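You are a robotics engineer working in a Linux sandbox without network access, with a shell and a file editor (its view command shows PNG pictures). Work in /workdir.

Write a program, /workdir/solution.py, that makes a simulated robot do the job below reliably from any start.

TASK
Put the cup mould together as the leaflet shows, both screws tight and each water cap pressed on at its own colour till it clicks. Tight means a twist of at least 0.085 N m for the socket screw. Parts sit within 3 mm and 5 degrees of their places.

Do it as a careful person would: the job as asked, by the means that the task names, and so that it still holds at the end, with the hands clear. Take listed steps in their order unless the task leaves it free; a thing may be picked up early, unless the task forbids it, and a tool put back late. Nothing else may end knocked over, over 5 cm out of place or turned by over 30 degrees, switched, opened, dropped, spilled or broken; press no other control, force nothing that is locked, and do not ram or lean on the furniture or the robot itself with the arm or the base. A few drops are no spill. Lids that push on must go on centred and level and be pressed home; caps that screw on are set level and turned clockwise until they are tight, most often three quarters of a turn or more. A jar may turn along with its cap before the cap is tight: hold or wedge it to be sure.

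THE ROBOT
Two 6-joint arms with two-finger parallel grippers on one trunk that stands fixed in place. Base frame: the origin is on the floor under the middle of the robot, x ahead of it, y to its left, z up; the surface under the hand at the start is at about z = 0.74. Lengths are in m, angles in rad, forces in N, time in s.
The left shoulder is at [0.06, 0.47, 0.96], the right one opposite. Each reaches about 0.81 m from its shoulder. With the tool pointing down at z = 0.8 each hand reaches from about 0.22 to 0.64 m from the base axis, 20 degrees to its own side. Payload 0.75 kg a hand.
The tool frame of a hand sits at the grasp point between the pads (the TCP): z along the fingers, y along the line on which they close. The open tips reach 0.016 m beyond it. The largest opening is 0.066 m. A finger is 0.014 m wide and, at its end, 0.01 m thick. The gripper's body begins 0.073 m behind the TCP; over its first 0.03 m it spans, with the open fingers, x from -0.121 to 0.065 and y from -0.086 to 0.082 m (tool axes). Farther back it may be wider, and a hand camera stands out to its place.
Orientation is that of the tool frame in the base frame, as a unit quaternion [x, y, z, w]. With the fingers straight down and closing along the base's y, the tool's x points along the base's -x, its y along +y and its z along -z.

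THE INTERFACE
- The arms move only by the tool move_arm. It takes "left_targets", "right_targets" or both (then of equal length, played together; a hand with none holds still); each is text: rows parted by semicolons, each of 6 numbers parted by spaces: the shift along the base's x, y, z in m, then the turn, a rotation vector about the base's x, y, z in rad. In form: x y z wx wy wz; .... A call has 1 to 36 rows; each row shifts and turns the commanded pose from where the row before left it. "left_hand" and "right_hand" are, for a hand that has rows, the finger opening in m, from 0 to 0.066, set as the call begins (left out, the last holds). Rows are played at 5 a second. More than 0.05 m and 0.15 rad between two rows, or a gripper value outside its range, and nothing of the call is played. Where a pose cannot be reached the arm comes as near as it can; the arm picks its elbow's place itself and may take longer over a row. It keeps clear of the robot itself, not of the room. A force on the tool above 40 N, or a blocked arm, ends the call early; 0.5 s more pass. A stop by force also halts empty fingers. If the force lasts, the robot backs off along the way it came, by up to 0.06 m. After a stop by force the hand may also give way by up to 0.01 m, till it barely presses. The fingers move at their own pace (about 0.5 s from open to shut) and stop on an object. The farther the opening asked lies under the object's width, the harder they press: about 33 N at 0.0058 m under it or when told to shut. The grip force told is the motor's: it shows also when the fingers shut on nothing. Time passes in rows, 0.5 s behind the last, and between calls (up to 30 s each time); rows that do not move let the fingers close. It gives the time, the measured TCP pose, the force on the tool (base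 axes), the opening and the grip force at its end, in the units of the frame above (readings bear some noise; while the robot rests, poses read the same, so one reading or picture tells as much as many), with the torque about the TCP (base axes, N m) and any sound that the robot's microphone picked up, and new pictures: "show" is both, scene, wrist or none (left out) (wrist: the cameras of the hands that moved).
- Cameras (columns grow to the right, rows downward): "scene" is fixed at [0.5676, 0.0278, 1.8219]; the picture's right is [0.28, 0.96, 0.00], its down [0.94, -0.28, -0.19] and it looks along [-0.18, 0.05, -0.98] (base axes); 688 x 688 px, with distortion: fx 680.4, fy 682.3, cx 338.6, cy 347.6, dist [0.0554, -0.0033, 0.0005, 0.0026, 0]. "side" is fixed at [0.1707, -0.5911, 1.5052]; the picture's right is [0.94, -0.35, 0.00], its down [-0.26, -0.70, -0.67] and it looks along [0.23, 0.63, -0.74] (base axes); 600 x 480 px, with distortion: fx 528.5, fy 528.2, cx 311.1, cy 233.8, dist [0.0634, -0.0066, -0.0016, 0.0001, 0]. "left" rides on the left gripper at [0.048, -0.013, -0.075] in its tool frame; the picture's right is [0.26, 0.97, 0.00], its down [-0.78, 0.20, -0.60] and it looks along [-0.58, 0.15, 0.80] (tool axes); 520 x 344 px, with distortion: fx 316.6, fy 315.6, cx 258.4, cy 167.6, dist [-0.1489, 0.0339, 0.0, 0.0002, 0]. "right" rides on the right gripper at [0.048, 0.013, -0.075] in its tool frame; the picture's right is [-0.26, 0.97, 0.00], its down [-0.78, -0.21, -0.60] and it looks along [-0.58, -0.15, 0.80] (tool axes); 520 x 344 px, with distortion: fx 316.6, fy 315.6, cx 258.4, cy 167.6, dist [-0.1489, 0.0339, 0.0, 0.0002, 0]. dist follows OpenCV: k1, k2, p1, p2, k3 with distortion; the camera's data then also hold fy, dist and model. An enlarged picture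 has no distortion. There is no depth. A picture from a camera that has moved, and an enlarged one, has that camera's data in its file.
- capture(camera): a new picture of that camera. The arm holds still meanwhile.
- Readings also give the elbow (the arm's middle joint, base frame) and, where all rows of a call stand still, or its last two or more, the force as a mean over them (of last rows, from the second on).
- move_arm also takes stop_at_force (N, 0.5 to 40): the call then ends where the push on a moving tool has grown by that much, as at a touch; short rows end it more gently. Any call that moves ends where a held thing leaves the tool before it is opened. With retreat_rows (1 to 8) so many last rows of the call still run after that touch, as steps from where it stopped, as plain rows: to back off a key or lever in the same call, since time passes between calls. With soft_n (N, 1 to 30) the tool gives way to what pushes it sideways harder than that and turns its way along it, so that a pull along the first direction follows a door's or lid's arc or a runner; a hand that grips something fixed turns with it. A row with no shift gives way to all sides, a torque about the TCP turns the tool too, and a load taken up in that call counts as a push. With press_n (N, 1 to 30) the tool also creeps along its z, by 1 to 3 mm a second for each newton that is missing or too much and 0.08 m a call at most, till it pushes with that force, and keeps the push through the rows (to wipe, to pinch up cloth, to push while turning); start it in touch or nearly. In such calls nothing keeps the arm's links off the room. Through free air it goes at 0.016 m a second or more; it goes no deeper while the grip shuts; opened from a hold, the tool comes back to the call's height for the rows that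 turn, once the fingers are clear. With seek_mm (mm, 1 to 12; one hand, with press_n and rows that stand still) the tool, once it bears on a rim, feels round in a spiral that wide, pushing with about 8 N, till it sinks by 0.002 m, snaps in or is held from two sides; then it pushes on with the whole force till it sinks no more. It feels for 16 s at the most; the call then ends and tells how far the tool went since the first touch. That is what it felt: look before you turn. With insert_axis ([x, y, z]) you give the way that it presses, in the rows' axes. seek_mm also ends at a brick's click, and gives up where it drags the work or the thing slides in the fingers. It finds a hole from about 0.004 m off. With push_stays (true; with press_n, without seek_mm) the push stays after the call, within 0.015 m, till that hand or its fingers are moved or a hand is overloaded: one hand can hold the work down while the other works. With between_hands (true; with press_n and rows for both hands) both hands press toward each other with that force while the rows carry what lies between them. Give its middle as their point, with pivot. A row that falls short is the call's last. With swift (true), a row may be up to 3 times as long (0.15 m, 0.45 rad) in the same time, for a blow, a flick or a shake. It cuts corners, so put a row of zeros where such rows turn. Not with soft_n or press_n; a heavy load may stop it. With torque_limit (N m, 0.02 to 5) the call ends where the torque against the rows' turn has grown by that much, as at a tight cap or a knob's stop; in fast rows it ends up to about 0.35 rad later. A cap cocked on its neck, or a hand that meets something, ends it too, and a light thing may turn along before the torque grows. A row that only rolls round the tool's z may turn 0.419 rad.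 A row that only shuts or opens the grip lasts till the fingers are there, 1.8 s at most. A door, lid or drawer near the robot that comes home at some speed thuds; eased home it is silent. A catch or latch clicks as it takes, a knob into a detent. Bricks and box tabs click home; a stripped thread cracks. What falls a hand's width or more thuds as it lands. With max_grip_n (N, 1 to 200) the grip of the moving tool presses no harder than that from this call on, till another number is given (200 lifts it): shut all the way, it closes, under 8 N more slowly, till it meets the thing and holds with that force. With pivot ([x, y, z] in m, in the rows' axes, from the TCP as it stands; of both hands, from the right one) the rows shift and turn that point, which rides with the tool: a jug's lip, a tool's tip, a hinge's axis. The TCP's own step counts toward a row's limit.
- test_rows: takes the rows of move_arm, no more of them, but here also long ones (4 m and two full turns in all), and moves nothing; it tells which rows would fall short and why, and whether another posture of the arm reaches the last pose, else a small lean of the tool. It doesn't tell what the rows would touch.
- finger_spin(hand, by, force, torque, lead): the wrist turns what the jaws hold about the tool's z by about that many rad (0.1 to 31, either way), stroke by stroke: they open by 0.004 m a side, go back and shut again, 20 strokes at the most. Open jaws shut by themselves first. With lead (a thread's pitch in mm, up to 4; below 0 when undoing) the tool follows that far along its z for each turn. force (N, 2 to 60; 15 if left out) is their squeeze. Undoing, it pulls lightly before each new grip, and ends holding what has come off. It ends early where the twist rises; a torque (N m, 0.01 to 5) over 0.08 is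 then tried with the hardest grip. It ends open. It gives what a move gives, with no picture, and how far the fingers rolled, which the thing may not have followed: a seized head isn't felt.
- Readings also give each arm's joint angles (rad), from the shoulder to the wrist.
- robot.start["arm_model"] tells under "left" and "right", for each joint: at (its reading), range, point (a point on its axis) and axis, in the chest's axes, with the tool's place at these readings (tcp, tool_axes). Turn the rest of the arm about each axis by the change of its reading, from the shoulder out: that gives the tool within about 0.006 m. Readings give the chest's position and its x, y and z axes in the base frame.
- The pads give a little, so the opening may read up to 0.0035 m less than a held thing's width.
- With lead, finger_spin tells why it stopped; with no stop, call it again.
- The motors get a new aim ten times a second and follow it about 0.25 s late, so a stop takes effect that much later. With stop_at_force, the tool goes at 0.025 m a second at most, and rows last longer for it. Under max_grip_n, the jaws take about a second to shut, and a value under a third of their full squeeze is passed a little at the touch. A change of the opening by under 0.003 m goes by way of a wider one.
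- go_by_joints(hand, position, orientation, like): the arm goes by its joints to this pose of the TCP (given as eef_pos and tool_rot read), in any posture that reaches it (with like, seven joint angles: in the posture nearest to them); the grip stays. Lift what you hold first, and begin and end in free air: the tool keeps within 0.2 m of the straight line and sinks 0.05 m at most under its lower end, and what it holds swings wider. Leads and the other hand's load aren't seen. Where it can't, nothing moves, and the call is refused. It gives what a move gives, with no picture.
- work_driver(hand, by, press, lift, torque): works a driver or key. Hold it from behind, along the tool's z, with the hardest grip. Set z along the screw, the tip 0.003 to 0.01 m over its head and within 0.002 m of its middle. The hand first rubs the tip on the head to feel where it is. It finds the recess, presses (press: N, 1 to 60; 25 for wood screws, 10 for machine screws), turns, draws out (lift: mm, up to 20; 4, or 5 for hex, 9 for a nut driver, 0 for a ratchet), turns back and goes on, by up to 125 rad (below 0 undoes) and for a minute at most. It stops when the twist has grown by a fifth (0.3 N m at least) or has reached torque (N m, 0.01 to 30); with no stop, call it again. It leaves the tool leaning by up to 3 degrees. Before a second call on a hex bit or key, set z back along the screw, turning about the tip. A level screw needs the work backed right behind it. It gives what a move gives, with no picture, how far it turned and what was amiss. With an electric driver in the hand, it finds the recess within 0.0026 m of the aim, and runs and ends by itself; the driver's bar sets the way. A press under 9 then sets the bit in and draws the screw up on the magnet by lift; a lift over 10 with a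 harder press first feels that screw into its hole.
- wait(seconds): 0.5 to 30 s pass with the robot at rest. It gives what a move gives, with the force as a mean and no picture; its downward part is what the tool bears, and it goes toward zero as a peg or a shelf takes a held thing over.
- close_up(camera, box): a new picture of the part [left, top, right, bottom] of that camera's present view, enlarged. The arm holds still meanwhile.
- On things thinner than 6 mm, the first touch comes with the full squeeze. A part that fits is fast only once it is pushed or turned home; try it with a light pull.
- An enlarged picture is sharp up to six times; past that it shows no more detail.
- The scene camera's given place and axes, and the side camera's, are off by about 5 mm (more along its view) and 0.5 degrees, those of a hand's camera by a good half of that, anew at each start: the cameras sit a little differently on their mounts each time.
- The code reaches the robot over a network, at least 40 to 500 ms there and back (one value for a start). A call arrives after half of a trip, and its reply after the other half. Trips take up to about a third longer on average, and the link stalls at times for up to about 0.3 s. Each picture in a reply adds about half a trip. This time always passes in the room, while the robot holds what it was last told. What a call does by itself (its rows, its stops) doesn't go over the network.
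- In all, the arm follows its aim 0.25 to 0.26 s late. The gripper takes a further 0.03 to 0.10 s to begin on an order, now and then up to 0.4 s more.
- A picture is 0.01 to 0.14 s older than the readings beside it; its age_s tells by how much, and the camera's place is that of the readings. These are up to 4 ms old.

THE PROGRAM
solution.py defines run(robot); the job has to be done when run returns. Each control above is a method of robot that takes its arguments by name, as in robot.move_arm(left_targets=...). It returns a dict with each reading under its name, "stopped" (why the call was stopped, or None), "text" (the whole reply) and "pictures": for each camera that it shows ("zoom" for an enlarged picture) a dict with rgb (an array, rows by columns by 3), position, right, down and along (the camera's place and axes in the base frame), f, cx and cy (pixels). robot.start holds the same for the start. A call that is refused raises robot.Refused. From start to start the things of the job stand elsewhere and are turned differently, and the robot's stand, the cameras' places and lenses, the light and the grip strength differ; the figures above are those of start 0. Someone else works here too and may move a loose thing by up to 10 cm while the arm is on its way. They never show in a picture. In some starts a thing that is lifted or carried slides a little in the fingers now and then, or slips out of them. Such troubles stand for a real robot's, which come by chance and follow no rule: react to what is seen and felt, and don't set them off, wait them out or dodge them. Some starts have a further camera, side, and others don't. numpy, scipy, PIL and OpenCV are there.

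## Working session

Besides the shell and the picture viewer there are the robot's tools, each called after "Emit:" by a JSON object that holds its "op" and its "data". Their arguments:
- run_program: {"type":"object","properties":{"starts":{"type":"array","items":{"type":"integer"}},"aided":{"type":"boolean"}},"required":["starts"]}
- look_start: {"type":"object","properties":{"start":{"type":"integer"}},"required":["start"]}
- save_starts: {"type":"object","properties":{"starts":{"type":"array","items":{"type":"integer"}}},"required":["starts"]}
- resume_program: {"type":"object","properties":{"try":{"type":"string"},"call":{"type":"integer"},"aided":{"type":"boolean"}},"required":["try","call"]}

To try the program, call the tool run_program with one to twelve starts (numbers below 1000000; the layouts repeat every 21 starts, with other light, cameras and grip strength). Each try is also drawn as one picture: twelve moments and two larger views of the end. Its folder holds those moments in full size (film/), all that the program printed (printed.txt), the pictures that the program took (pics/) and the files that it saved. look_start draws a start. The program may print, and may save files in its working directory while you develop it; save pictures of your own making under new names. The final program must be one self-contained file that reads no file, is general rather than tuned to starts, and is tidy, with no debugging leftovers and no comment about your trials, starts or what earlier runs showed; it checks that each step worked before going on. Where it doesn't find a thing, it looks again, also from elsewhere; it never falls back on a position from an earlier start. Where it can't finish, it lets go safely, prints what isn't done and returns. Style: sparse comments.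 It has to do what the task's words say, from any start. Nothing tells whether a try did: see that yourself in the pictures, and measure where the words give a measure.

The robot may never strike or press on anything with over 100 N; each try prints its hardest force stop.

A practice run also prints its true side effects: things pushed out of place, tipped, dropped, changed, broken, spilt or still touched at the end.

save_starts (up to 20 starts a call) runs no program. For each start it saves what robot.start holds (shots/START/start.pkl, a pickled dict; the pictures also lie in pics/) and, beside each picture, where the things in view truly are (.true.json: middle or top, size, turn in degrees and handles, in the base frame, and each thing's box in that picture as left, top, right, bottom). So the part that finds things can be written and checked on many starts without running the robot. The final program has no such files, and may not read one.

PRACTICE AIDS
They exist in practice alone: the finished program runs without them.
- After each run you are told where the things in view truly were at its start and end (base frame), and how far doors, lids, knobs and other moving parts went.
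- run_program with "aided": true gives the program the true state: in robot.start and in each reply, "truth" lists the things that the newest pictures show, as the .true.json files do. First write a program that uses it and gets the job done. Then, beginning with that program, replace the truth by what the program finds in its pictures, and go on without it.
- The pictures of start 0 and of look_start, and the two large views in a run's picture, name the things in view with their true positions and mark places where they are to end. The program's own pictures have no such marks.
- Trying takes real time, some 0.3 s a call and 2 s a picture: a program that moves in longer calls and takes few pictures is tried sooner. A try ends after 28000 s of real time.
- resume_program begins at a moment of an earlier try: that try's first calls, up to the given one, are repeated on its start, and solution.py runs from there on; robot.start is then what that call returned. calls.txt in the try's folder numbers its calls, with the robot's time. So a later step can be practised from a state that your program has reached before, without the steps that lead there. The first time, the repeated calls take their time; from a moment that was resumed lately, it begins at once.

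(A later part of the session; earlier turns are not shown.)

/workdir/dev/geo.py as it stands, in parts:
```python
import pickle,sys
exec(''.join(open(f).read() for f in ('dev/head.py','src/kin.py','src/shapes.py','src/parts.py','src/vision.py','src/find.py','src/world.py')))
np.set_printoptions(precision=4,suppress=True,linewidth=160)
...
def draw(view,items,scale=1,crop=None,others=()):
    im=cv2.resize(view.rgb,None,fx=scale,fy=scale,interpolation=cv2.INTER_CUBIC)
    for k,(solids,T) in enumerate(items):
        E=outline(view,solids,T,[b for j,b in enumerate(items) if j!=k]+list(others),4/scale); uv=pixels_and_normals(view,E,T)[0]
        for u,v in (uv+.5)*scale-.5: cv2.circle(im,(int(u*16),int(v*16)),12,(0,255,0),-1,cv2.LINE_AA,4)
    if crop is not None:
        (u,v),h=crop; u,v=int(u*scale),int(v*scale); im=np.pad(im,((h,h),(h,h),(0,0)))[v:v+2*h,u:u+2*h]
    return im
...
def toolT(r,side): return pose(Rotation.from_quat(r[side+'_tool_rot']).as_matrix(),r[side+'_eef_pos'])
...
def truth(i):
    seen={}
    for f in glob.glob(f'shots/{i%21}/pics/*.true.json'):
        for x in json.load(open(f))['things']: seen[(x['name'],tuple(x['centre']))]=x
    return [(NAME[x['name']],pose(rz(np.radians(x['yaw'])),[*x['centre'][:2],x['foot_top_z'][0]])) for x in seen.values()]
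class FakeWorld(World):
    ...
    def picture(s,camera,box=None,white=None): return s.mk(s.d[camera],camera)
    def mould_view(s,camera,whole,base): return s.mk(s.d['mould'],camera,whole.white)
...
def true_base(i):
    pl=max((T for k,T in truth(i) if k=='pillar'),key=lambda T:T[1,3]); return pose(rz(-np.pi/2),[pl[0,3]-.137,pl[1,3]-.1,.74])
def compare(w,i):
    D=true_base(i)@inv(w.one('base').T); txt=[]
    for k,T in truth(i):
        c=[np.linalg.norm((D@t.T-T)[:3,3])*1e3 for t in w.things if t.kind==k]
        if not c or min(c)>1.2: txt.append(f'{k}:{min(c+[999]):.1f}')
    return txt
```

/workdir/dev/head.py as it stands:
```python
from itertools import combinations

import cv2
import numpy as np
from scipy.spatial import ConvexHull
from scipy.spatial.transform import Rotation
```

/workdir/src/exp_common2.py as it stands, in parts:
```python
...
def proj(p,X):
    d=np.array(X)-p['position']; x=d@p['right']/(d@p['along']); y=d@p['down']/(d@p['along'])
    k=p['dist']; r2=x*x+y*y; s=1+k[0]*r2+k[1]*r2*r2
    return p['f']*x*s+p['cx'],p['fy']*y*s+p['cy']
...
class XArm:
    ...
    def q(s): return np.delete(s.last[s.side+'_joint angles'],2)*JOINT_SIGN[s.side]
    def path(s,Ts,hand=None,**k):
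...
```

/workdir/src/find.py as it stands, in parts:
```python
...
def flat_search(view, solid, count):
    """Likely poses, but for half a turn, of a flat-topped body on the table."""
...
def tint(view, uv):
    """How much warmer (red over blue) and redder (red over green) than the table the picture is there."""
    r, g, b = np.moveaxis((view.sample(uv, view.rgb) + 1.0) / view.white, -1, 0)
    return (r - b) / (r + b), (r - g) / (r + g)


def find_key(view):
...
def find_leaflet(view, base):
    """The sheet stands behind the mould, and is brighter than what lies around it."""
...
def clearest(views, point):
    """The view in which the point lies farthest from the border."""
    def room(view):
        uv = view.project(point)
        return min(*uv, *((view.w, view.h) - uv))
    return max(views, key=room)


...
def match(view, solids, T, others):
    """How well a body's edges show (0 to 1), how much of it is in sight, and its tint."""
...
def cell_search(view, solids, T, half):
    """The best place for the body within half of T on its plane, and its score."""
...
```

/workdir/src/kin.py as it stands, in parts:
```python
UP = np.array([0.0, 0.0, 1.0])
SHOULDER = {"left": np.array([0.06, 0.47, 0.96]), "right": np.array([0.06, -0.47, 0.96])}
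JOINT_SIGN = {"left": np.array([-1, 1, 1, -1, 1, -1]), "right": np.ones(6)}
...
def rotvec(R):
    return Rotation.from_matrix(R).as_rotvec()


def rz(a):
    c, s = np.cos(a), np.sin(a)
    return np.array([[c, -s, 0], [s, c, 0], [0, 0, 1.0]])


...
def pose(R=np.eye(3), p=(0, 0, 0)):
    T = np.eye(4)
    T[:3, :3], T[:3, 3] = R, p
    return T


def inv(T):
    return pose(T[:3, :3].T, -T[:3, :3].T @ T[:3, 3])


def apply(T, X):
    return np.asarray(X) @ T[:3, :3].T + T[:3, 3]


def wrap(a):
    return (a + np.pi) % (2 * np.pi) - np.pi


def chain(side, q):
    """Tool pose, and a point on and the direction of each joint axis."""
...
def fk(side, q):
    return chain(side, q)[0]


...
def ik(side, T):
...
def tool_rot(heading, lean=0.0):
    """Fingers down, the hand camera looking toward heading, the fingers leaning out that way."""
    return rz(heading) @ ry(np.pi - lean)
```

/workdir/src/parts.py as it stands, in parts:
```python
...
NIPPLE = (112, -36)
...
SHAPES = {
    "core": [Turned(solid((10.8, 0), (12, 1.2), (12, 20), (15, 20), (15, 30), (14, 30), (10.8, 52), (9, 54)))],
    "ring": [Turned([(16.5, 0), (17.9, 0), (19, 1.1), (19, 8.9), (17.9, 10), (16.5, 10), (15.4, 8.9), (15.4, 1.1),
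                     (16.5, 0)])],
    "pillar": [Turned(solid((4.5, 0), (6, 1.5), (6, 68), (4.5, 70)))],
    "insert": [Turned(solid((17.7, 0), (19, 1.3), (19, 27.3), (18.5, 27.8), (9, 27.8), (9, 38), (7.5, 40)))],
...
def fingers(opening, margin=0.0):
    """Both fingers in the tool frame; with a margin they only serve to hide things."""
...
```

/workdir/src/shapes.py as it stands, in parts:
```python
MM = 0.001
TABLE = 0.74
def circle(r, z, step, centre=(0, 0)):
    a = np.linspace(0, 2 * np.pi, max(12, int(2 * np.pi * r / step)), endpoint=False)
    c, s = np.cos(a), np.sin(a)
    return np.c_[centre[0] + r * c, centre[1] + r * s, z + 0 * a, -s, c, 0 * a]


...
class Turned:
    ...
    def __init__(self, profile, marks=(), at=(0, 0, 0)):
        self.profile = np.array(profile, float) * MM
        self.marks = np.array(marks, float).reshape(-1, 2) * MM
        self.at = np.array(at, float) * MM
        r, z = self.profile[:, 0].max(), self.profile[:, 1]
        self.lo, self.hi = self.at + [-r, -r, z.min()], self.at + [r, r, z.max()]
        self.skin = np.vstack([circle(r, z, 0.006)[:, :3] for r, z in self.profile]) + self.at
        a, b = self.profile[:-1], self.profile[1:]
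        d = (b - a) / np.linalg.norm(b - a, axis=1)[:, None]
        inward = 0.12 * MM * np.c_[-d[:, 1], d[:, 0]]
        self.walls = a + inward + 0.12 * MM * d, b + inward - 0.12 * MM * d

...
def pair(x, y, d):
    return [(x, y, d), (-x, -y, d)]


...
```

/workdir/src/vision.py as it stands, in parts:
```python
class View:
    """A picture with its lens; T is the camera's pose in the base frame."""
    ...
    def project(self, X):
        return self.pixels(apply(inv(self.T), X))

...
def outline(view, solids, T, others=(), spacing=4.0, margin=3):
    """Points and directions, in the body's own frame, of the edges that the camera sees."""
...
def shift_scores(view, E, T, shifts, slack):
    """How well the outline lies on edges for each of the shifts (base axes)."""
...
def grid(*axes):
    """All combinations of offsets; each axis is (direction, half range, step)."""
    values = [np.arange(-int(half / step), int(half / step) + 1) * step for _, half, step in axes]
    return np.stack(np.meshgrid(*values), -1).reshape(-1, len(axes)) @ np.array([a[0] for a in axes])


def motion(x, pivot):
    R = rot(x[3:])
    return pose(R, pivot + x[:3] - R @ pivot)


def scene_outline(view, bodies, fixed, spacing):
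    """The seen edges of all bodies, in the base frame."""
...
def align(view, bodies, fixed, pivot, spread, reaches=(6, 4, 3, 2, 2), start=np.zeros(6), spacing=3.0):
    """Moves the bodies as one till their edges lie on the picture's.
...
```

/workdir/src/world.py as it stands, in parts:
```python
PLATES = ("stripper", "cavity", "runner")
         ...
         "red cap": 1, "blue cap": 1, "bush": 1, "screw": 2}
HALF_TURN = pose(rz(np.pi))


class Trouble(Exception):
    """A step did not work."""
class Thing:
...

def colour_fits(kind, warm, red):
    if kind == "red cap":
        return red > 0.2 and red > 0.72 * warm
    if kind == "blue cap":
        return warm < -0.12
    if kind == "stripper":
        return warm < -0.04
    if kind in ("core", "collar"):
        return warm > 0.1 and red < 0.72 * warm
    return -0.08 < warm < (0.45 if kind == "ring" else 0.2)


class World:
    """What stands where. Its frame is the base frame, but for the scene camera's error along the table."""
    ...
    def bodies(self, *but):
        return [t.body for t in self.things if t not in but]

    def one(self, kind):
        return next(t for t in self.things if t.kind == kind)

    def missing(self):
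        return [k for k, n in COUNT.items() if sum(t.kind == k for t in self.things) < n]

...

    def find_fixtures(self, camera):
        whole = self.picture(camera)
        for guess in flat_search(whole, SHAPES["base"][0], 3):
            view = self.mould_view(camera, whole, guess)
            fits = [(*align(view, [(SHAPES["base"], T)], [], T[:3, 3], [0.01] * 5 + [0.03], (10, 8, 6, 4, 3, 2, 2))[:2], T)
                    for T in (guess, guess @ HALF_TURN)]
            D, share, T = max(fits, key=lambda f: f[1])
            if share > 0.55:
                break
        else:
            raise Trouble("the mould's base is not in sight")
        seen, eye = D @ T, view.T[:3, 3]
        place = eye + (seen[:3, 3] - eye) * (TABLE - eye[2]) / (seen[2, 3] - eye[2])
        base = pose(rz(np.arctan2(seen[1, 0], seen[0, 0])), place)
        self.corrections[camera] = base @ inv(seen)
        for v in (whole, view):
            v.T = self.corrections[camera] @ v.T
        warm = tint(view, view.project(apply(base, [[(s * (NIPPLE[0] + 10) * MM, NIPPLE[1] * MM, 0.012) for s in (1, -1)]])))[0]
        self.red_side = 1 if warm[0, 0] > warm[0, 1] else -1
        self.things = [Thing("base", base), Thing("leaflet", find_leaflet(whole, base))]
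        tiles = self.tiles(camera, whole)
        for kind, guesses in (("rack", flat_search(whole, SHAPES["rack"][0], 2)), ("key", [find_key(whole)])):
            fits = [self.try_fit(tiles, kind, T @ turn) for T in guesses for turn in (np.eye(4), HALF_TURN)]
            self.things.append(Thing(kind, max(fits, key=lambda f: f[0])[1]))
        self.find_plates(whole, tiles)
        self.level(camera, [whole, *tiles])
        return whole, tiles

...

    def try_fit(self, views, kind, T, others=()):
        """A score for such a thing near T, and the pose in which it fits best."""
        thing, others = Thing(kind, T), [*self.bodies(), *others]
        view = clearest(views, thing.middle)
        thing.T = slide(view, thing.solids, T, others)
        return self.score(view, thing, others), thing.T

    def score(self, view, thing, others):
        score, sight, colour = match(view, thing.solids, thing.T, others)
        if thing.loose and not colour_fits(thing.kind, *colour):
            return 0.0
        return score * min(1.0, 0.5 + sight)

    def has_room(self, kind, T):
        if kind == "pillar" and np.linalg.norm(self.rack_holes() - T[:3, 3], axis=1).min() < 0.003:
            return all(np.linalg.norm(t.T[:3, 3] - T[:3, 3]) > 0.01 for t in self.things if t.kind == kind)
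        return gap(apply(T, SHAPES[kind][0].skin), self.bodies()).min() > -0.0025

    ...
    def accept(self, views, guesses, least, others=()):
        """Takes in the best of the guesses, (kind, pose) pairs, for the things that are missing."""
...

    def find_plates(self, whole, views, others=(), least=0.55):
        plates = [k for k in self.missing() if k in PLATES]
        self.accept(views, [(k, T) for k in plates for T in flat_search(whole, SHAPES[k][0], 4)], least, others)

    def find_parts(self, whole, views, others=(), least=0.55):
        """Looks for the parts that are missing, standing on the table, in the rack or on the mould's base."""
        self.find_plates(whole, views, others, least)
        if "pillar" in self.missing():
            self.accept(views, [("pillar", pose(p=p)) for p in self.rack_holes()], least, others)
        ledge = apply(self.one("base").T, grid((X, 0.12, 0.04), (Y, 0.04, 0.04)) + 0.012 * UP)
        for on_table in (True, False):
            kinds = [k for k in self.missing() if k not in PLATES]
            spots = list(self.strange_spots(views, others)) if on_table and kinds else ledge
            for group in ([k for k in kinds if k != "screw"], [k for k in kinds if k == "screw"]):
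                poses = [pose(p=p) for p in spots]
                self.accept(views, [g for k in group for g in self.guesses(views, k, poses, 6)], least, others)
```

```bash
cd /workdir && python3 - <<'EOF'
s=open('src/world.py').read()
a=s.index('    def find_fixtures'); b=s.index('    def try_fit')
s=s[:a]+'''    def register(self, camera, view, bodies):
        """Sets the camera right by things that stand on the table; gives the share of their edges that showed."""
        at = bodies[0][1][:3, 3]
        D, share, _ = align(view, bodies, [], at, [0.01] * 5 + [0.03], (10, 8, 6, 4, 3, 2, 2))
        return share, inv(D)

    def find_fixtures(self, camera):
        whole = self.picture(camera)
        for guess in flat_search(whole, SHAPES["base"][0], 3):
            view = self.mould_view(camera, whole, guess)
            share, seen = max((pose_of(view, [(SHAPES["base"], guess @ turn)]) for turn in (np.eye(4), HALF_TURN)),
                              key=first)
            if share > 0.55:
                break
        else:
            raise Trouble("the mould's base is not in sight")
        both = pose_of(view, [(SHAPES["base"], seen), (SHAPES["rack"], seen @ RACK_BEHIND)])
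        if both[0] > 0.85 * share:
            seen = both[1]
        eye = view.T[:3, 3]
        place = eye + (seen[:3, 3] - eye) * (TABLE - eye[2]) / (seen[2, 3] - eye[2])
        base = pose(rz(np.arctan2(seen[1, 0], seen[0, 0])), place)
        self.corrections[camera] = base @ inv(seen)
        for v in (whole, view):
            v.T = self.corrections[camera] @ v.T
        warm = tint(view, view.project(apply(base, [[(s * (NIPPLE[0] + 10) * MM, NIPPLE[1] * MM, 0.012) for s in (1, -1)]])))[0]
        self.red_side = 1 if warm[0, 0] > warm[0, 1] else -1
        self.things = [Thing("base", base), Thing("leaflet", find_leaflet(whole, base))]
        tiles = self.tiles(camera, whole)
        for kind, guesses in (("rack", [base @ RACK_BEHIND, *flat_search(whole, SHAPES["rack"][0], 2)]),
                              ("key", [find_key(whole)])):
            fits = [self.try_fit(tiles, kind, T @ turn) for T in guesses for turn in (np.eye(4), HALF_TURN)]
            self.things.append(Thing(kind, max(fits, key=first)[1]))
        return whole, tiles

'''+s[b:]
a=s.index('    def register'); b=s.index('    def find_fixtures'); s=s[:a]+s[b:]
s=s.replace('''def colour_fits''','''def first(pair):
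    return pair[0]


def pose_of(view, bodies):
    """The share of the bodies' edges that shows, and the first body's pose, when they are fitted as one."""
    T = bodies[0][1]
    D, share, _ = align(view, bodies, [], T[:3, 3], [0.01] * 5 + [0.03], (10, 8, 6, 4, 3, 2, 2))
    return share, D @ T


def colour_fits''')
s=s.replace('HALF_TURN = pose(rz(np.pi))','HALF_TURN = pose(rz(np.pi))\nRACK_BEHIND = pose(p=(0, 0.137, 0))')
s=s.replace('''    def find_plates(self, whole, views, others=(), least=0.55):
        plates = [k for k in self.missing() if k in PLATES]
        self.accept(views, [(k, T) for k in plates for T in flat_search(whole, SHAPES[k][0], 4)], least, others)

''','').replace('''        self.find_plates(whole, views, others, least)
''','''        plates = [k for k in self.missing() if k in PLATES]
        self.accept(views, [(k, T) for k in plates for T in flat_search(whole, SHAPES[k][0], 4)], least, others)
''')
open('src/world.py','w').write(s)
EOF
cat > dev/h11.py <<'EOF'
exec(open('dev/geo.py').read())
import time
ims=[]
oacc=World.accept
def acc(self,views,guesses,least,others=()):
    n=len(self.things); oacc(self,views,guesses,least,others)
    if VERB: print('  ',[(t.kind,round(self.score(clearest(views,t.middle),t,self.bodies(t)),2),apply(inv(self.one('base').T),t.T[:3,3]).round(3).tolist()) for t in self.things[n:]])
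World.accept=acc; VERB=len(sys.argv)>1
for i in ([int(a) for a in sys.argv[1:]] or (21,23,26,29,31,33)):
    t0=time.time(); d=pickle.load(open(f'runs/008_start{i}/d.pkl','rb')); w=FakeWorld(d)
    whole,tiles=w.find_fixtures('scene'); t1=time.time(); w.find_parts(whole,tiles)
    print(i,w.missing(),compare(w,i),w.red_side,round(t1-t0),round(time.time()-t1))
    pickle.dump([(t.kind,t.T) for t in w.things],open(f'my/w{i}.pkl','wb'))
    D=inv(true_base(i))
    for k,T in truth(i):
        if min(np.linalg.norm((inv(w.one('base').T)@t.T-D@T)[:3,3]) for t in w.things if t.kind==k)>.003:
            U=w.one('base').T@D@T; t=clearest(tiles,U[:3,3]); print('  miss',k,(D@T)[:3,3],w.try_fit(tiles,k,U)[0],match(t,SHAPES[k],U,[]),w.has_room(k,U),cell_search(t,SHAPES[k],U,.02)[0]); ims.append(draw(t,w.bodies(),2,(t.project(U[:3,3]),150)))
    for t in w.things:
        if t.loose and t.kind!='red cap' and min([np.linalg.norm((inv(w.one('base').T)@t.T-D@T)[:3,3]) for k,T in truth(i) if t.kind==k]+[9])>.003:
            v=clearest(tiles,t.middle); print('  false',t.kind,apply(inv(w.one('base').T),t.T[:3,3]),match(v,t.solids,t.T,w.bodies(t))); ims.append(draw(v,w.bodies(),2,(v.project(t.middle),150)))
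if ims:
    ims+=[ims[0]*0]*(-len(ims)%4); cv2.imwrite('my/z.png',np.vstack([np.hstack(ims[i:i+4]) for i in range(0,len(ims),4)])[...,::-1])
EOF
time python3 dev/h11.py 21 29 31
```

```text
   [('stripper', 0.84, [-0.321, -0.092, -0.0]), ('cavity', 0.75, [-0.379, 0.029, 0.0]), ('runner', 0.73, [-0.29, 0.177, 0.0])]
   [('pillar', 0.67, [-0.1, 0.137, 0.004]), ('pillar', 0.63, [-0.055, 0.137, 0.004])]
   [('ring', 0.88, [0.116, -0.11, -0.0]), ('ring', 0.86, [0.363, -0.043, -0.0]), ('collar', 0.85, [0.025, -0.097, -0.0]), ('insert', 0.83, [0.22, -0.066, -0.0]), ('insert', 0.81, [0.018, -0.174, -0.0]), ('bush', 0.76, [-0.179, -0.024, 0.0]), ('red cap', 0.75, [-0.111, -0.106, -0.0]), ('core', 0.72, [0.321, 0.045, -0.0]), ('blue cap', 0.67, [-0.144, -0.166, 0.0]), ('core', 0.66, [0.11, -0.112, 0.0])]
   [('screw', 0.79, [0.058, -0.048, -0.0]), ('screw', 0.79, [-0.019, 0.118, -0.0])]
   []
   []
21 [] ['core:301.5', 'screw:45.7'] 1 9 32
  miss core [0.051 0.184 0.   ] 0.63895583152771 (0.612342119216919, 1.0, [0.3170694763714299, 0.18249259813147414]) True 0.6650675
  miss screw [0.017 0.09  0.   ] 0.7277696132659912 (0.7299314141273499, 1.0, [0.03755565544229166, 0.024766521724411565]) True 0.788566
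  false core [ 0.1096 -0.1117  0.    ] (0.6566798686981201, 0.9425287356321839, [0.11211241102131175, 0.04481249920941236])
  false screw [ 0.0581 -0.0481 -0.    ] (0.7884973883628845, 0.8909090909090909, [0.0507014861124118, 0.031159679334466173])
   [('stripper', 0.84, [-0.254, -0.126, -0.0]), ('cavity', 0.8, [-0.29, -0.0, 0.0]), ('runner', 0.76, [-0.224, 0.083, 0.0])]
   [('pillar', 0.82, [-0.1, 0.137, 0.004]), ('pillar', 0.82, [-0.055, 0.137, 0.004])]
   [('ring', 0.88, [-0.017, 0.081, -0.0]), ('ring', 0.86, [-0.054, -0.171, -0.0]), ('collar', 0.84, [0.345, -0.105, -0.0]), ('core', 0.82, [0.166, -0.001, -0.0]), ('insert', 0.78, [0.35, -0.015, -0.0]), ('insert', 0.78, [0.113, -0.092, -0.0]), ('bush', 0.75, [-0.211, 0.156, 0.0]), ('red cap', 0.75, [0.005, -0.154, -0.0]), ('core', 0.74, [0.249, -0.104, -0.0]), ('blue cap', 0.73, [-0.109, -0.106, -0.0])]
   [('screw', 0.78, [-0.12, 0.046, -0.0]), ('screw', 0.78, [0.033, 0.071, -0.0])]
   []
   []
29 [] ['screw:62.9'] 1 8 22
  miss screw [0.093 0.09  0.   ] 0.7513940334320068 (0.7349998950958252, 1.0, [0.03727382763474907, 0.018224404361985646]) True 0.80647326
  false screw [-0.1195  0.046  -0.    ] (0.7813170552253723, 0.8909090909090909, [0.056499732801865814, 0.03098324266077821])
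   [('stripper', 0.85, [-0.328, -0.097, -0.0]), ('cavity', 0.84, [-0.266, 0.03, 0.0]), ('runner', 0.69, [-0.282, 0.149, 0.0])]
   [('pillar', 0.77, [-0.055, 0.137, 0.004]), ('pillar', 0.74, [-0.1, 0.137, 0.004])]
   [('ring', 0.88, [0.063, -0.146, -0.0]), ('collar', 0.87, [-0.098, -0.163, -0.0]), ('ring', 0.86, [0.112, 0.196, -0.0]), ('insert', 0.82, [0.217, 0.07, -0.0]), ('core', 0.81, [0.266, 0.186, -0.0]), ('core', 0.8, [0.407, -0.156, -0.0]), ('insert', 0.8, [0.226, -0.005, -0.0]), ('bush', 0.72, [0.306, 0.032, -0.0]), ('red cap', 0.72, [0.036, -0.075, -0.0]), ('blue cap', 0.63, [-0.149, 0.021, -0.0])]
   [('screw', 0.84, [-0.073, 0.094, -0.0]), ('screw', 0.83, [0.06, -0.046, -0.0])]
   []
   []
31 [] ['screw:138.5'] 1 7 17
  miss screw [0.103 0.085 0.   ] 0.8129627108573914 (0.8030264973640442, 1.0, [0.04054528194134877, 0.018201919904854744]) True 0.8245662
  false screw [ 0.0596 -0.0465 -0.    ] (0.8327847719192505, 1.0, [0.061632174657245645, 0.029684348401178246])
real	1m36.546s
user	1m25.749s
sys	0m11.252s
```

View /workdir/my/z.png

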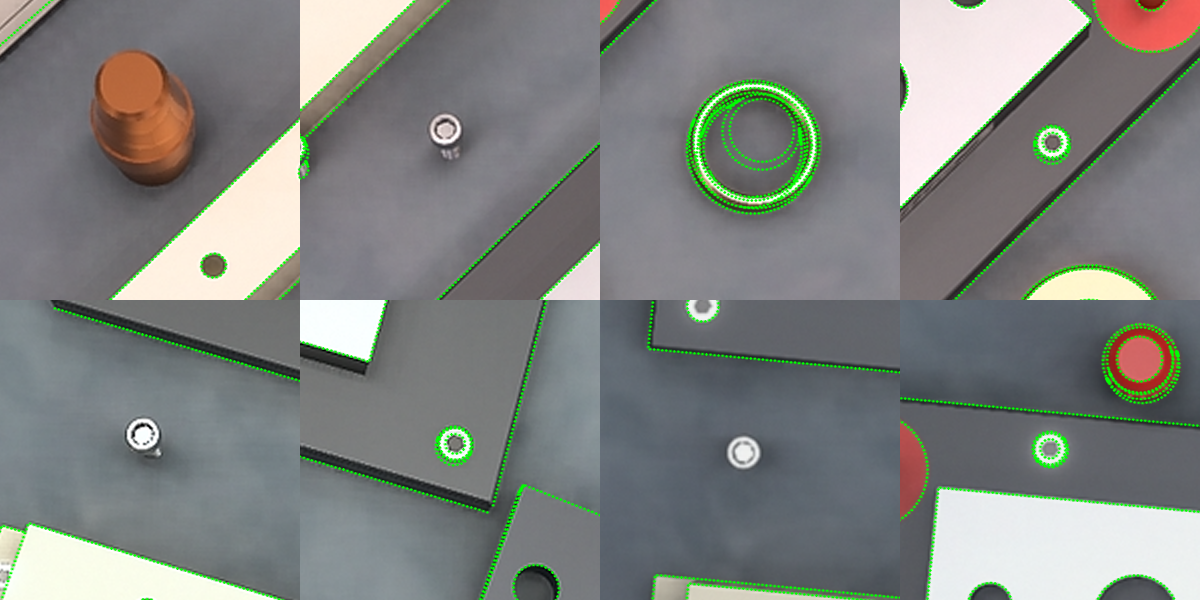

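```bash
cd /workdir && python3 - <<'EOF'
s=open('src/shapes.py').read()
s=s.replace('''        self.skin = np.vstack([circle(r, z, 0.006)[:, :3] for r, z in self.profile]) + self.at
        a, b = self.profile[:-1], self.profile[1:]
''','''        a, b = self.profile[:-1], self.profile[1:]
        rims = np.vstack([np.linspace(p, q, 1 + int(abs(q[1] - p[1]) / 0.004), endpoint=False) for p, q in zip(a, b)])
        self.skin = np.vstack([circle(r, z, 0.006)[:, :3] for r, z in rims]) + self.at
''')
open('src/shapes.py','w').write(s)
EOF
time python3 dev/h11.py
```

```text
21 [] [] 1 7 24
23 [] [] 1 8 22
26 [] [] 1 7 18
29 [] [] 1 6 19
31 [] [] 1 6 17
33 [] [] 1 7 23
real	2m45.602s
user	2m39.216s
sys	0m7.169s
```

```bash
cd /workdir && cat > dev/k2.py <<'EOF'
exec(open('dev/geo.py').read())
import time
OUT=[];ims=[]
for i in (21,23,26,29,31,33):
    d=pickle.load(open(f'runs/008_start{i}/d.pkl','rb')); W=pickle.load(open(f'my/w{i}.pkl','rb'))
    D0=true_base(i)@inv(W[0][1]); print(i,'world offset',(true_base(i)-W[0][1])[:3,3]*1e3,np.degrees(rotvec(D0[:3,:3])))
    bodies=[(SHAPES[k],D0@T) for k,T in W if k!='leaflet']
    mounts={}
    for side,cmd,r in d['views']:
        v=View(r['pictures'][side]); Tr=toolT(r,side); v.T=inv(Tr)@v.T
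        F=fingers(0.0661); E=outline(v,F,np.eye(4)); G=grid(*[(e,.010,.001) for e in np.eye(3)]); sc=shift_scores(v,E,np.eye(4),G,3)
        D,sh,C=align(v,[(F,np.eye(4))],[],v.T[:3,3],[.003]*3+[.005]*3,start=np.r_[G[sc.argmax()],0,0,0]); mount=inv(D)@v.T
        mounts.setdefault(side,[]).append(mount)
    for s in mounts:
        M=np.array(mounts[s]); mounts[s]=pose(Rotation.from_matrix(M[:,:3,:3]).mean().as_matrix(),np.median(M[:,:3,3],0))
    for side,cmd,r in d['views']:
        t0=time.time()
        v=View(r['pictures'][side]); q=np.delete(r[side+'_joint angles'],2)*JOINT_SIGN[side]; Tr=fk(side,q)
        v.T=Tr@mounts[side]
        fx=[(fingers(0.0661,1.5),Tr)]
        E=scene_outline(v,bodies,fx,7); eye=v.T[:3,3]; best=(0,)
        for a in np.radians(np.arange(-6,7,2)):
            M=motion(np.r_[0,0,0,v.T[:3,2]*a],eye)
            G=grid((v.T[:3,0],.036,.003),(v.T[:3,1],.036,.003),(v.T[:3,2],.015,.007)); sc=shift_scores(v,E,M,G,6)
            if sc.max()>best[0]: best=(sc.max(),np.r_[G[sc.argmax()],v.T[:3,2]*a])
        D,sh,C=align(v,bodies,fx,eye,[.02]*3+[.1]*3,(14,12,10,8,6,4,3,2,2),best[1])
        Tt=inv(D)@Tr
        print(side,len(E),round(best[0],2),round(sh,2),((Tt-Tr)[:3,3]*1000).round(1),np.degrees(rotvec(Tt[:3,:3]@Tr[:3,:3].T)).round(2),(np.sqrt(np.diag(C))*1e3).round(2),round(time.time()-t0,1))
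        OUT.append((i,side,q,ik(side,cmd),Tt,sh,C,eye))
pickle.dump(OUT,open("my/hand.pkl","wb"))
EOF
time python3 dev/k2.py
```

```text
21 world offset [ 4.0732 -3.6393  0.    ] [0.     0.     0.1585]
left 549 0.66 0.87 [ 0.3 -4.7 -1.9] [-0.93 -2.78  0.29] [0.26 0.37 0.24 1.07 0.98 0.51] 1.5
left 768 0.7 0.83 [-2.5 -8.6 -1.4] [-1.94 -2.21  0.3 ] [0.25 0.33 0.2  1.07 0.89 0.52] 2.0
left 769 0.68 0.9 [-2.9 -8.1 -0.6] [-2.1  -2.02  0.1 ] [0.13 0.32 0.15 1.08 0.69 0.63] 2.0
left 690 0.61 0.87 [-2.1 -7.  -0.7] [-1.87 -2.42  0.5 ] [0.15 0.1  0.12 0.47 0.66 0.36] 1.9
left 737 0.64 0.86 [-6.3 -9.8  2.6] [-2.48 -1.29 -0.69] [0.1  0.19 0.11 0.74 0.5  0.59] 1.9
left 547 0.66 0.88 [-1.8 -6.6  1.8] [-1.75 -2.4   0.34] [0.15 0.19 0.23 0.95 0.87 0.67] 1.5
left 851 0.6 0.89 [ 1.  -3.3  0.2] [-0.55 -2.99  0.39] [0.16 0.15 0.16 0.52 0.73 0.38] 2.2
right 328 0.69 0.69 [ 3.7 -0.7 -1.3] [-3.   -1.46  2.67] [0.44 0.61 0.51 2.05 1.62 1.03] 1.0
right 907 0.69 0.84 [ 0.7  3.4 -1.9] [-1.84 -3.11  0.85] [0.24 0.22 0.19 0.7  0.9  0.46] 2.6
right 951 0.66 0.87 [ 0.1  3.6 -2.2] [-1.94 -2.87  1.32] [0.12 0.09 0.1  0.34 0.51 0.33] 2.5
right 736 0.62 0.83 [-2.   8.5  1.1] [-1.4  -2.73  3.05] [0.09 0.14 0.13 0.63 0.61 0.54] 1.9
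right 624 0.74 0.83 [-0.8  5.6 -1.7] [-2.07 -2.57  2.51] [0.14 0.13 0.17 0.61 0.9  0.53] 1.7
right 523 0.61 0.67 [ 2.3  0.5 -1.6] [-2.41 -1.12  3.53] [0.34 0.26 0.48 1.09 1.8  0.77] 1.4
23 world offset [-9.6789 -9.3602  0.    ] [ 0.      0.     -0.3443]
left 272 0.75 0.88 [ 1.5  1.  -1.9] [ 1.19 -0.2  -3.22] [0.5  0.79 0.58 3.06 2.24 0.98] 0.9
left 954 0.69 0.87 [ 1.8  0.3 -3. ] [ 1.05 -0.95 -2.76] [0.24 0.18 0.2  0.53 0.89 0.39] 2.7
left 874 0.71 0.83 [ 1.3  0.2 -2.2] [ 0.83 -1.03 -2.89] [0.16 0.11 0.15 0.46 0.73 0.35] 2.6
left 519 0.69 0.81 [ 1.9 -0.5 -1.8] [ 1.73 -1.46 -3.  ] [0.1  0.13 0.16 0.56 0.61 0.57] 1.6
left 574 0.72 0.83 [ 1.1 -0.7 -2.1] [ 1.45 -1.31 -3.11] [0.15 0.15 0.16 0.58 0.88 0.52] 1.8
left 439 0.68 0.95 [ 0.6  0.1 -1.8] [ 1.1  -0.21 -3.51] [0.24 0.23 0.28 0.95 1.14 0.59] 1.3
right 538 0.7 0.74 [ 0.5  3.5 -0.8] [ 0.89 -1.    2.27] [0.36 0.33 0.29 0.92 1.46 0.56] 1.6
right 794 0.69 0.93 [-1.   4.9 -0.5] [ 1.36 -0.49  2.34] [0.25 0.26 0.2  0.76 0.98 0.49] 2.2
right 869 0.65 0.94 [-0.9  5.  -1. ] [ 1.36 -0.84  2.29] [0.13 0.1  0.12 0.39 0.59 0.3 ] 2.4
right 728 0.72 0.89 [-0.2  4.7 -0.7] [ 0.89 -0.48  2.27] [0.11 0.24 0.14 0.84 0.64 0.53] 2.4
right 652 0.65 0.85 [-0.9  4.7  0.1] [ 0.23 -0.74  1.98] [0.1  0.16 0.18 0.66 0.72 0.57] 2.1
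right 583 0.7 0.9 [0.7 4.4 0.5] [ 0.59 -1.37  2.06] [0.11 0.15 0.16 0.75 0.71 0.53] 1.8
right 648 0.65 0.75 [ 1.6  3.  -0.2] [ 0.69 -1.31  2.05] [0.24 0.23 0.21 0.66 1.12 0.53] 1.8
26 world offset [ 0.4827 -4.9929  0.    ] [ 0.      0.     -0.6702]
left 697 0.69 0.89 [ 3.8  3.9 -1.8] [ 3.86  0.44 -0.62] [0.21 0.26 0.21 0.73 0.87 0.48] 1.8
left 657 0.65 0.9 [ 3.2  3.3 -1.6] [ 4.08 -0.15 -0.14] [0.2  0.19 0.23 0.62 0.93 0.43] 1.8
left 666 0.66 0.92 [ 4.   3.  -0.6] [ 3.79 -0.46 -0.37] [0.11 0.21 0.11 0.74 0.58 0.47] 1.8
left 861 0.56 0.89 [ 0.8  1.2 -3. ] [ 3.64  0.54 -0.76] [0.12 0.09 0.11 0.41 0.63 0.35] 2.3
left 517 0.65 0.92 [ 5.6 -1.  -1.7] [ 2.95 -0.43 -0.81] [0.08 0.13 0.13 0.66 0.52 0.51] 1.5
left 396 0.7 0.95 [ 1.6 -1.6 -3.1] [ 2.99  0.9  -0.94] [0.1  0.16 0.27 0.69 1.08 0.65] 1.3
left 806 0.61 0.84 [ 1.6  0.7 -2.2] [ 3.01  1.27 -1.4 ] [0.13 0.14 0.17 0.48 0.71 0.42] 2.2
right 136 0.7 0.76 [-0.4 -1.   3.2] [ 0.27  0.39 -0.66] [2.45 2.02 3.21 5.74 7.86 4.71] 0.6
right 394 0.7 0.77 [ 2.9 -1.3 -3. ] [ 0.89 -0.33 -0.54] [0.97 0.62 0.69 1.58 2.14 1.98] 1.1
29 world offset [ 9.6549 -5.7034  0.    ] [0.     0.     0.3326]
left 712 0.71 0.92 [ 4.   2.7 -1.7] [ 4.29 -1.01 -2.72] [0.28 0.34 0.29 1.04 1.14 0.57] 2.3
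left 844 0.64 0.89 [ 3.4 -0.4 -4.1] [ 4.03 -2.9  -0.86] [0.25 0.26 0.24 0.74 1.07 0.47] 2.4
left 795 0.65 0.87 [ 3.7 -0.2 -3.2] [ 3.91 -3.05 -1.15] [0.12 0.24 0.12 0.79 0.62 0.54] 2.6
left 838 0.56 0.88 [ 2.  -0.7 -4.4] [ 4.09 -2.48 -1.63] [0.13 0.1  0.13 0.51 0.67 0.35] 2.6
left 643 0.68 0.87 [ 2.  -6.  -1.3] [ 3.18 -2.59 -3.2 ] [0.1  0.19 0.19 0.68 0.69 0.72] 1.8
left 686 0.68 0.87 [ 1.  -3.6 -3.6] [ 3.88 -1.98 -2.69] [0.12 0.15 0.19 0.59 0.94 0.54] 1.9
left 893 0.62 0.9 [ 1.4 -0.1 -2. ] [ 3.71 -0.43 -3.67] [0.16 0.2  0.3  0.61 0.9  0.55] 2.4
right 478 0.69 0.78 [ 0.9  0.7 -1.4] [-0.42 -0.35  0.77] [0.4  0.44 0.47 1.52 1.71 0.69] 1.3
right 717 0.69 0.87 [ 1.   2.4 -0.8] [-0.13 -0.6   0.89] [0.1  0.15 0.17 0.57 0.71 0.53] 1.8
right 647 0.72 0.9 [ 0.6  1.3 -1.6] [-0.39 -0.44  0.74] [0.14 0.15 0.2  0.75 0.98 0.55] 1.8
right 800 0.69 0.81 [ 0.2  0.3 -1.3] [-0.43 -0.17  0.96] [0.21 0.17 0.27 0.64 0.95 0.47] 2.2
31 world offset [6.6684 8.5989 0.    ] [ 0.      0.     -0.1278]
left 302 0.64 0.92 [ 3.9 -4.6 -1. ] [ 2.9  -4.71 -1.75] [0.48 0.73 0.58 2.6  1.73 1.01] 0.9
left 753 0.48 0.78 [-10.8 -19.9   3.1] [-0.92 -4.8  -2.42] [0.12 0.13 0.14 0.59 0.66 0.46] 2.0
left 683 0.59 0.83 [ -5.5 -14.6  -0.6] [ 0.63 -5.45 -0.63] [0.14 0.12 0.16 0.64 0.84 0.45] 1.8
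left 531 0.67 0.91 [ 1.7 -5.1 -1. ] [ 2.97 -4.15 -2.66] [0.32 0.28 0.32 0.75 1.12 0.73] 1.7
right 716 0.7 0.83 [ 0.8  1.7 -0.6] [ 1.13 -0.05  2.66] [0.25 0.37 0.25 1.09 0.92 0.65] 2.0
right 928 0.67 0.91 [-0.1  1.4  0.5] [1.26 0.36 2.77] [0.2  0.21 0.15 0.63 0.73 0.39] 2.6
right 965 0.67 0.94 [-0.7  1.9  0.1] [ 1.17 -0.04  2.76] [0.13 0.11 0.14 0.4  0.65 0.32] 2.6
right 747 0.72 0.9 [-0.3  1.7  1.1] [0.91 0.39 2.73] [0.11 0.21 0.13 0.76 0.62 0.49] 2.3
right 641 0.68 0.85 [0.6 1.5 0.3] [-0.08 -0.12  2.25] [0.08 0.14 0.15 0.57 0.62 0.51] 1.8
right 539 0.68 0.92 [0.9 1.9 0.5] [ 0.38 -0.45  2.48] [0.12 0.14 0.2  0.65 0.94 0.54] 1.5
right 797 0.7 0.89 [ 0.4  1.3 -0.6] [ 0.68 -0.46  2.58] [0.19 0.17 0.22 0.51 0.78 0.54] 2.2
33 world offset [-1.3074 -1.5661  0.    ] [ 0.      0.     -0.4906]
left 471 0.7 0.85 [-0.2 -2.1 -0.6] [-2.63  0.75 -0.92] [0.23 0.34 0.37 1.19 1.08 0.61] 1.7
left 789 0.63 0.82 [-1.2 -0.2  0.8] [-2.29  1.85 -2.32] [0.24 0.28 0.23 0.86 1.   0.5 ] 2.5
left 732 0.62 0.84 [-0.3  0.7  0.9] [-1.87  1.98 -2.05] [0.11 0.24 0.13 0.83 0.63 0.52] 2.4
left 840 0.56 0.83 [0.1 0.  2.2] [-2.63  1.46 -1.67] [0.13 0.1  0.1  0.46 0.61 0.35] 2.5
left 626 0.7 0.78 [2.4 3.8 0.1] [-0.86  0.83 -0.29] [0.09 0.16 0.17 0.75 0.75 0.6 ] 2.1
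left 564 0.64 0.79 [1.4 0.9 1. ] [-1.68  0.71 -0.82] [0.16 0.16 0.18 0.83 1.04 0.59] 2.0
left 709 0.63 0.87 [ 0.9 -0.9 -0.4] [-2.14 -0.09 -0.48] [0.15 0.15 0.22 0.59 0.77 0.46] 2.9
right 600 0.68 0.74 [ 0.5 -0.1 -0.7] [1.11 0.82 0.71] [0.35 0.41 0.35 1.43 1.39 0.65] 2.2
right 887 0.7 0.88 [ 0.9 -1.7 -1. ] [0.45 1.21 1.07] [0.22 0.22 0.15 0.67 0.79 0.4 ] 3.0
right 979 0.71 0.91 [ 1.1 -1.8 -1.2] [0.66 0.91 0.92] [0.13 0.1  0.12 0.38 0.54 0.3 ] 3.4
right 777 0.65 0.85 [ 2.1 -2.3 -1.4] [0.18 1.08 1.  ] [0.11 0.26 0.13 0.86 0.63 0.54] 3.1
right 681 0.68 0.83 [ 3.  -4.8 -1.6] [-0.37  0.54  0.12] [0.09 0.15 0.18 0.6  0.71 0.55] 2.4
right 546 0.72 0.89 [ 2.4 -2.8 -1.4] [0.25 0.49 0.44] [0.12 0.13 0.17 0.66 0.9  0.5 ] 2.0
right 711 0.62 0.69 [ 0.1  0.3 -1.1] [0.97 0.4  0.3 ] [0.21 0.18 0.2  0.68 0.74 0.53] 2.6
real	2m49.360s
user	2m43.129s
sys	0m6.032s
```

```bash
cd /workdir && cat > dev/k3.py <<'EOF'
exec(open('dev/geo.py').read())
from scipy.optimize import least_squares
O=pickle.load(open('my/hand.pkl','rb'))
keys=sorted({(o[0],o[1]) for o in O if sum(p[:2]==o[:2] for p in O)>=4})
def grav(side,q):
    T,P,A=chain(side,q); com=[(P[1]+P[2])/2,(P[2]+P[3])/2,T[:3,3]-.12*T[:3,2]]; m=[.8,.7,1.2]; first=[1,2,5]
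    return np.array([sum(mm*np.cross(c-P[j],-UP)@A[j] for c,mm,f in zip(com,m,first) if j<=f) for j in range(6)])*9.81
def res(x,obs,use):
    out=[]
    for (i,side,q,qc,Tt,sh,C,eye) in obs:
        qq=q+x[:6]+(x[12:18]*grav(side,q) if 'g' in use else 0)+(x[18:24]*np.sign(qc-q) if 'b' in use else 0)
        T=fk(side,qq)
        if 't' in use: T=motion(np.r_[x[6:9],x[9:12]],SHOULDER[side])@T
        else: T=pose(p=x[6:9])@T
        if 'm' in use: T=T@motion(x[24:30],np.zeros(3))
        D=Tt@inv(T); e=np.r_[apply(D,eye)-eye,rotvec(D[:3,:3])]
        W=np.linalg.cholesky(np.linalg.inv(C+np.diag([.0002**2]*3+[.0005**2]*3)))
        out.append((W.T@e,np.r_[(Tt-T)[:3,3]*1e3,np.degrees(e[3:])]))
    return out
for use in ('','m','t','g','b','gm','gmt'):
    allr=[];loo=[]
    for k in keys:
        obs=[o for o in O if o[:2]==k]
        sig=np.r_[[.03]*6,[.02]*3,[.01]*3,[.003]*6,[.003]*6,[.001]*3,[.005]*3]
        fit=lambda ob: least_squares(lambda u:np.r_[np.concatenate([r[0] for r in res(u*sig,ob,use)]),u],np.zeros(30),method='lm').x*sig
        x=fit(obs); r=np.array([a[1] for a in res(x,obs,use)]); allr.append(r)
        if use in('','gm'): print(k,(x[:6]*1e3).round(0),(x[6:9]*1e3).round(1),(x[12:18]*1e3).round(1),(x[24:30]*1e3).round(1))
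        for j in range(len(obs)):
            loo.append(res(fit(obs[:j]+obs[j+1:]),[obs[j]],use)[0][1])
    print(repr(use),np.vstack(allr).std(0).round(2),'loo',np.array(loo).std(0).round(2))
EOF
time python3 dev/k3.py
```

```text
(21, 'left') [  0.   2.  -3.   5. -50.  -6.] [-10.2  -0.6  -1.4] [0. 0. 0. 0. 0. 0.] [0. 0. 0. 0. 0. 0.]
(21, 'right') [ 20.   1.  -7. -63.   0.   2.] [-0.9  2.5 -3.4] [0. 0. 0. 0. 0. 0.] [0. 0. 0. 0. 0. 0.]
(23, 'left') [-3.  2. -4. 21.  9. 45.] [ 0.7 -1.5 -2.2] [0. 0. 0. 0. 0. 0.] [0. 0. 0. 0. 0. 0.]
(23, 'right') [ -6.  -1. -10.  11. -11. -50.] [-4.7  1.2 -3.9] [0. 0. 0. 0. 0. 0.] [0. 0. 0. 0. 0. 0.]
(26, 'left') [-19.   0.  -6.  60.  44. -34.] [ 7.4 -3.2 -3.1] [0. 0. 0. 0. 0. 0.] [0. 0. 0. 0. 0. 0.]
(29, 'left') [-17.  12. -13.  83.  18.  -5.] [-0.6 -5.5 -1.2] [0. 0. 0. 0. 0. 0.] [0. 0. 0. 0. 0. 0.]
(29, 'right') [  3.  -1.   3. -10.  -4.  -7.] [ 0.4  1.5 -1.5] [0. 0. 0. 0. 0. 0.] [0. 0. 0. 0. 0. 0.]
(31, 'left') [-26.  14. -14.  94. -50. -38.] [-12.5  -5.1  -0.5] [0. 0. 0. 0. 0. 0.] [0. 0. 0. 0. 0. 0.]
(31, 'right') [  4. -11.   7.  19.  -5. -52.] [ 3.1 -1.5 -2.9] [0. 0. 0. 0. 0. 0.] [0. 0. 0. 0. 0. 0.]
(33, 'left') [ 14. -10.   2. -52.  -1.  54.] [ 0.9  2.1 -4.2] [0. 0. 0. 0. 0. 0.] [0. 0. 0. 0. 0. 0.]
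(33, 'right') [-12.   1.  -0.  23.   6. -33.] [ 0.7  0.2 -0.7] [0. 0. 0. 0. 0. 0.] [0. 0. 0. 0. 0. 0.]
'' [0.39 0.47 0.43 0.09 0.1  0.06] loo [0.6  0.61 0.63 0.11 0.11 0.08]
'm' [0.26 0.27 0.34 0.07 0.08 0.05] loo [0.52 0.48 0.53 0.1  0.11 0.07]
't' [0.35 0.33 0.39 0.08 0.08 0.05] loo [0.54 0.47 0.59 0.11 0.1  0.07]
'g' [0.39 0.39 0.37 0.08 0.09 0.07] loo [0.7  0.64 0.59 0.13 0.15 0.1 ]
'b' [0.35 0.42 0.37 0.09 0.08 0.06] loo [0.67 0.65 0.69 0.13 0.12 0.1 ]
(21, 'left') [ -0.   9. -14.   3. -55.  -5.] [-9.6 -0.2  0.8] [ 0.  -0.7  3.9 -1.4  1.3  0. ] [-0.7 -0.3  0.2 -3.2 -2.7 -0.2]
(21, 'right') [ 18.  24. -27. -62.  -3.  -0.] [-3.6  2.7  2.3] [ 0.  -1.3  4.   0.8 -1.4  0. ] [-0.9 -1.   1.3  1.6 -4.1 -0. ]
(23, 'left') [-6. -5.  8. 18.  7. 42.] [ 2.5 -0.7 -1.2] [ 0.   0.4 -1.3 -0.1 -3.5  0. ] [-0.7 -0.1  0.9 -4.9 -1.3  1.2]
(23, 'right') [ -4.  -0.  -4.  11. -12. -48.] [-4.3  0.4 -1.6] [ 0.   0.1 -0.6  3.3 -3.4  0. ] [-1.3  0.1  0.7  1.8 -4.6 -1.3]
(26, 'left') [-20.   3. -10.  58.  40. -34.] [ 7.7 -1.8 -1.6] [ 0.  -0.3  2.1 -0.1 -1.9  0. ] [-1.2 -0.3  0.4 -3.3 -1.2 -0.9]
(29, 'left') [-19.   8. -17.  80.  13.  -6.] [ 0.2 -5.2  0. ] [ 0.  -0.1  3.2 -2.2 -3.6  0. ] [-1.1  0.5  1.1 -4.7 -1.  -0.2]
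(29, 'right') [  2.  -4.  -4. -16.   1.  -4.] [-0.   0.9 -2.3] [ 0.   0.3  0.4  0.8 -3.   0. ] [ 0.1  1.2  0.5 -5.9  1.1 -0.1]
(31, 'left') [-27.  12. -16.  90. -53. -36.] [-12.1  -5.    0.4] [ 0.  -0.1  2.   0.5 -3.2  0. ] [-0.7  0.4  0.6 -4.2 -1.1 -1. ]
(31, 'right') [  1.  -4.   4.  16.  -5. -51.] [ 1.3 -2.4 -1. ] [ 0.  -0.2 -0.7  4.6 -2.7  0. ] [-0.5  1.   1.2 -3.9 -0.3 -1.4]
(33, 'left') [ 13.  -4.   1. -52.  -2.  52.] [ 1.   2.7 -2.5] [ 0.  -0.3  0.3  1.7 -5.   0. ] [-0.6 -0.4  0.1 -0.2 -2.5  1.5]
(33, 'right') [ -8. -13.  12.  24.   6. -29.] [ 4.  -0.5 -1.7] [ 0.   0.8 -0.7 -0.9 -3.7  0. ] [-0.5  0.6 -0.1  2.1 -2.5 -0.8]
'gm' [0.25 0.23 0.31 0.05 0.06 0.05] loo [0.56 0.47 0.5  0.09 0.12 0.07]
'gmt' [0.2  0.2  0.27 0.04 0.05 0.04] loo [0.49 0.42 0.47 0.08 0.12 0.07]
real	4m17.832s
user	4m17.810s
sys	0m0.140s
```

```bash
cd /workdir
cat dev/head.py src/kin.py src/exp_common2.py > solution.py && cat >> solution.py <<'EOF'
def run(robot):
    out=[]
    a=XArm(robot,'left'); b=XArm(robot,'right')
    def joint_go(a,q1,**k):
        q0=ik(a.side,a.cmd); n=2
        while True:
            Ts=[fk(a.side,q0+(q1-q0)*k/n) for k in range(n+1)]
            if all(np.linalg.norm((A-B)[:3,3])<.048 and np.linalg.norm(rotvec(A[:3,:3]@B[:3,:3].T))<.145 for A,B in zip(Ts,Ts[1:])): break
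            n+=1
        return a.path(Ts[1:]+[Ts[-1]],**k)
    joint_go(b,ik('right',pose(tool_rot(-0.9),[0.2,-0.66,1.0])))
    p=robot.start['pictures']['side']; P=np.array([.42,.1,1.0]); d=P-p['position']; d/=np.linalg.norm(d)
    z=-UP+d*d[2]; z/=np.linalg.norm(z); y=np.cross(z,d); R=np.c_[np.cross(y,z),y,z]
    q=ik('left',pose(R,P+z*.08)); print(q)
    q[5]=wrap(q[5])
    for k,op in ((0,.066),(1,.066),(2,.02),(-1,.02)):
        qq=q.copy(); qq[5]=np.clip(wrap(q[5]+k*np.pi/2),-3,3)
        mid=qq.copy(); mid[5]=(qq[5]+ik('left',a.cmd)[5])/2
        joint_go(a,mid); r=joint_go(a,qq,hand=op)
        u,v=proj(p,P); pic=robot.close_up(camera='side',box=[int(u-130),int(v-104),int(u+130),int(v+104)])['pictures']['zoom']
        out.append((r,pic))
    pickle.dump(out,open('g.pkl','wb'))
EOF
```

```text
(no output)
```

Emit:
{"op": "run_program", "data": {"starts": [0], "aided": true}}

```text
start 0: the program ran to its end; ended at 28 s after 13 calls; force stops 0; side effects: none; picture: runs/009_start0/film.png
truly, at the start (base frame, m): blue stripper plate middle [0.368, 0.351, 0.745], turned -122.0 degrees; thick cavity plate middle [0.489, 0.409, 0.754], turned 83.0 degrees; black runner plate middle [0.637, 0.32, 0.747], turned -10.0 degrees; guide pillar middle [0.597, 0.13, 0.779], turned -90.0 degrees; copper core middle [0.644, -0.021, 0.767], turned -69.0 degrees; brass stripper ring middle [0.417, -0.334, 0.745], turned -136.0 degrees; steel cavity insert middle [0.394, -0.19, 0.76], turned -135.0 degrees; guide pillar middle [0.597, 0.085, 0.779], turned -90.0 degrees; copper core middle [0.505, -0.291, 0.767], turned -154.0 degrees; brass stripper ring middle [0.35, -0.086, 0.745], turned -11.0 degrees; steel cavity insert middle [0.285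, 0.012, 0.76], turned -11.0 degrees; sprue bush middle [0.436, 0.209, 0.753], turned 20.0 degrees; wide locating ring middle [0.363, 0.005, 0.746], turned 148.0 degrees; socket screw middle [0.578, 0.049, 0.752], turned -61.0 degrees; socket screw middle [0.55, 0.013, 0.752], turned -140.0 degrees; blue water cap middle [0.295, 0.174, 0.753], turned 72.0 degrees
truly, at the end (base frame, m): blue stripper plate middle [0.368, 0.351, 0.745], turned -122.0 degrees; thick cavity plate middle [0.489, 0.409, 0.754], turned 83.0 degrees; black runner plate middle [0.637, 0.32, 0.747], turned -10.0 degrees; guide pillar middle [0.597, 0.13, 0.779], turned -90.0 degrees; copper core middle [0.644, -0.021, 0.767], turned -69.0 degrees; brass stripper ring middle [0.417, -0.334, 0.745], turned -136.0 degrees; steel cavity insert middle [0.394, -0.19, 0.76], turned -135.0 degrees; guide pillar middle [0.597, 0.085, 0.779], turned -90.0 degrees; copper core middle [0.505, -0.291, 0.767], turned -154.0 degrees; brass stripper ring middle [0.35, -0.086, 0.745], turned -11.0 degrees; steel cavity insert middle [0.285, 0.012, 0.76], turned -11.0 degrees; sprue bush middle [0.436, 0.209, 0.753], turned 20.0 degrees; wide locating ring middle [0.363, 0.005, 0.746], turned 148.0 degrees; socket screw middle [0.578, 0.049, 0.752], turned -61.0 degrees; socket screw middle [0.55, 0.013, 0.752], turned -140.0 degrees; blue water cap middle [0.295, 0.174, 0.753], turned 72.0 degrees
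[-0.6744  0.534   1.339  -0.6322  1.1378  1.4771]
```

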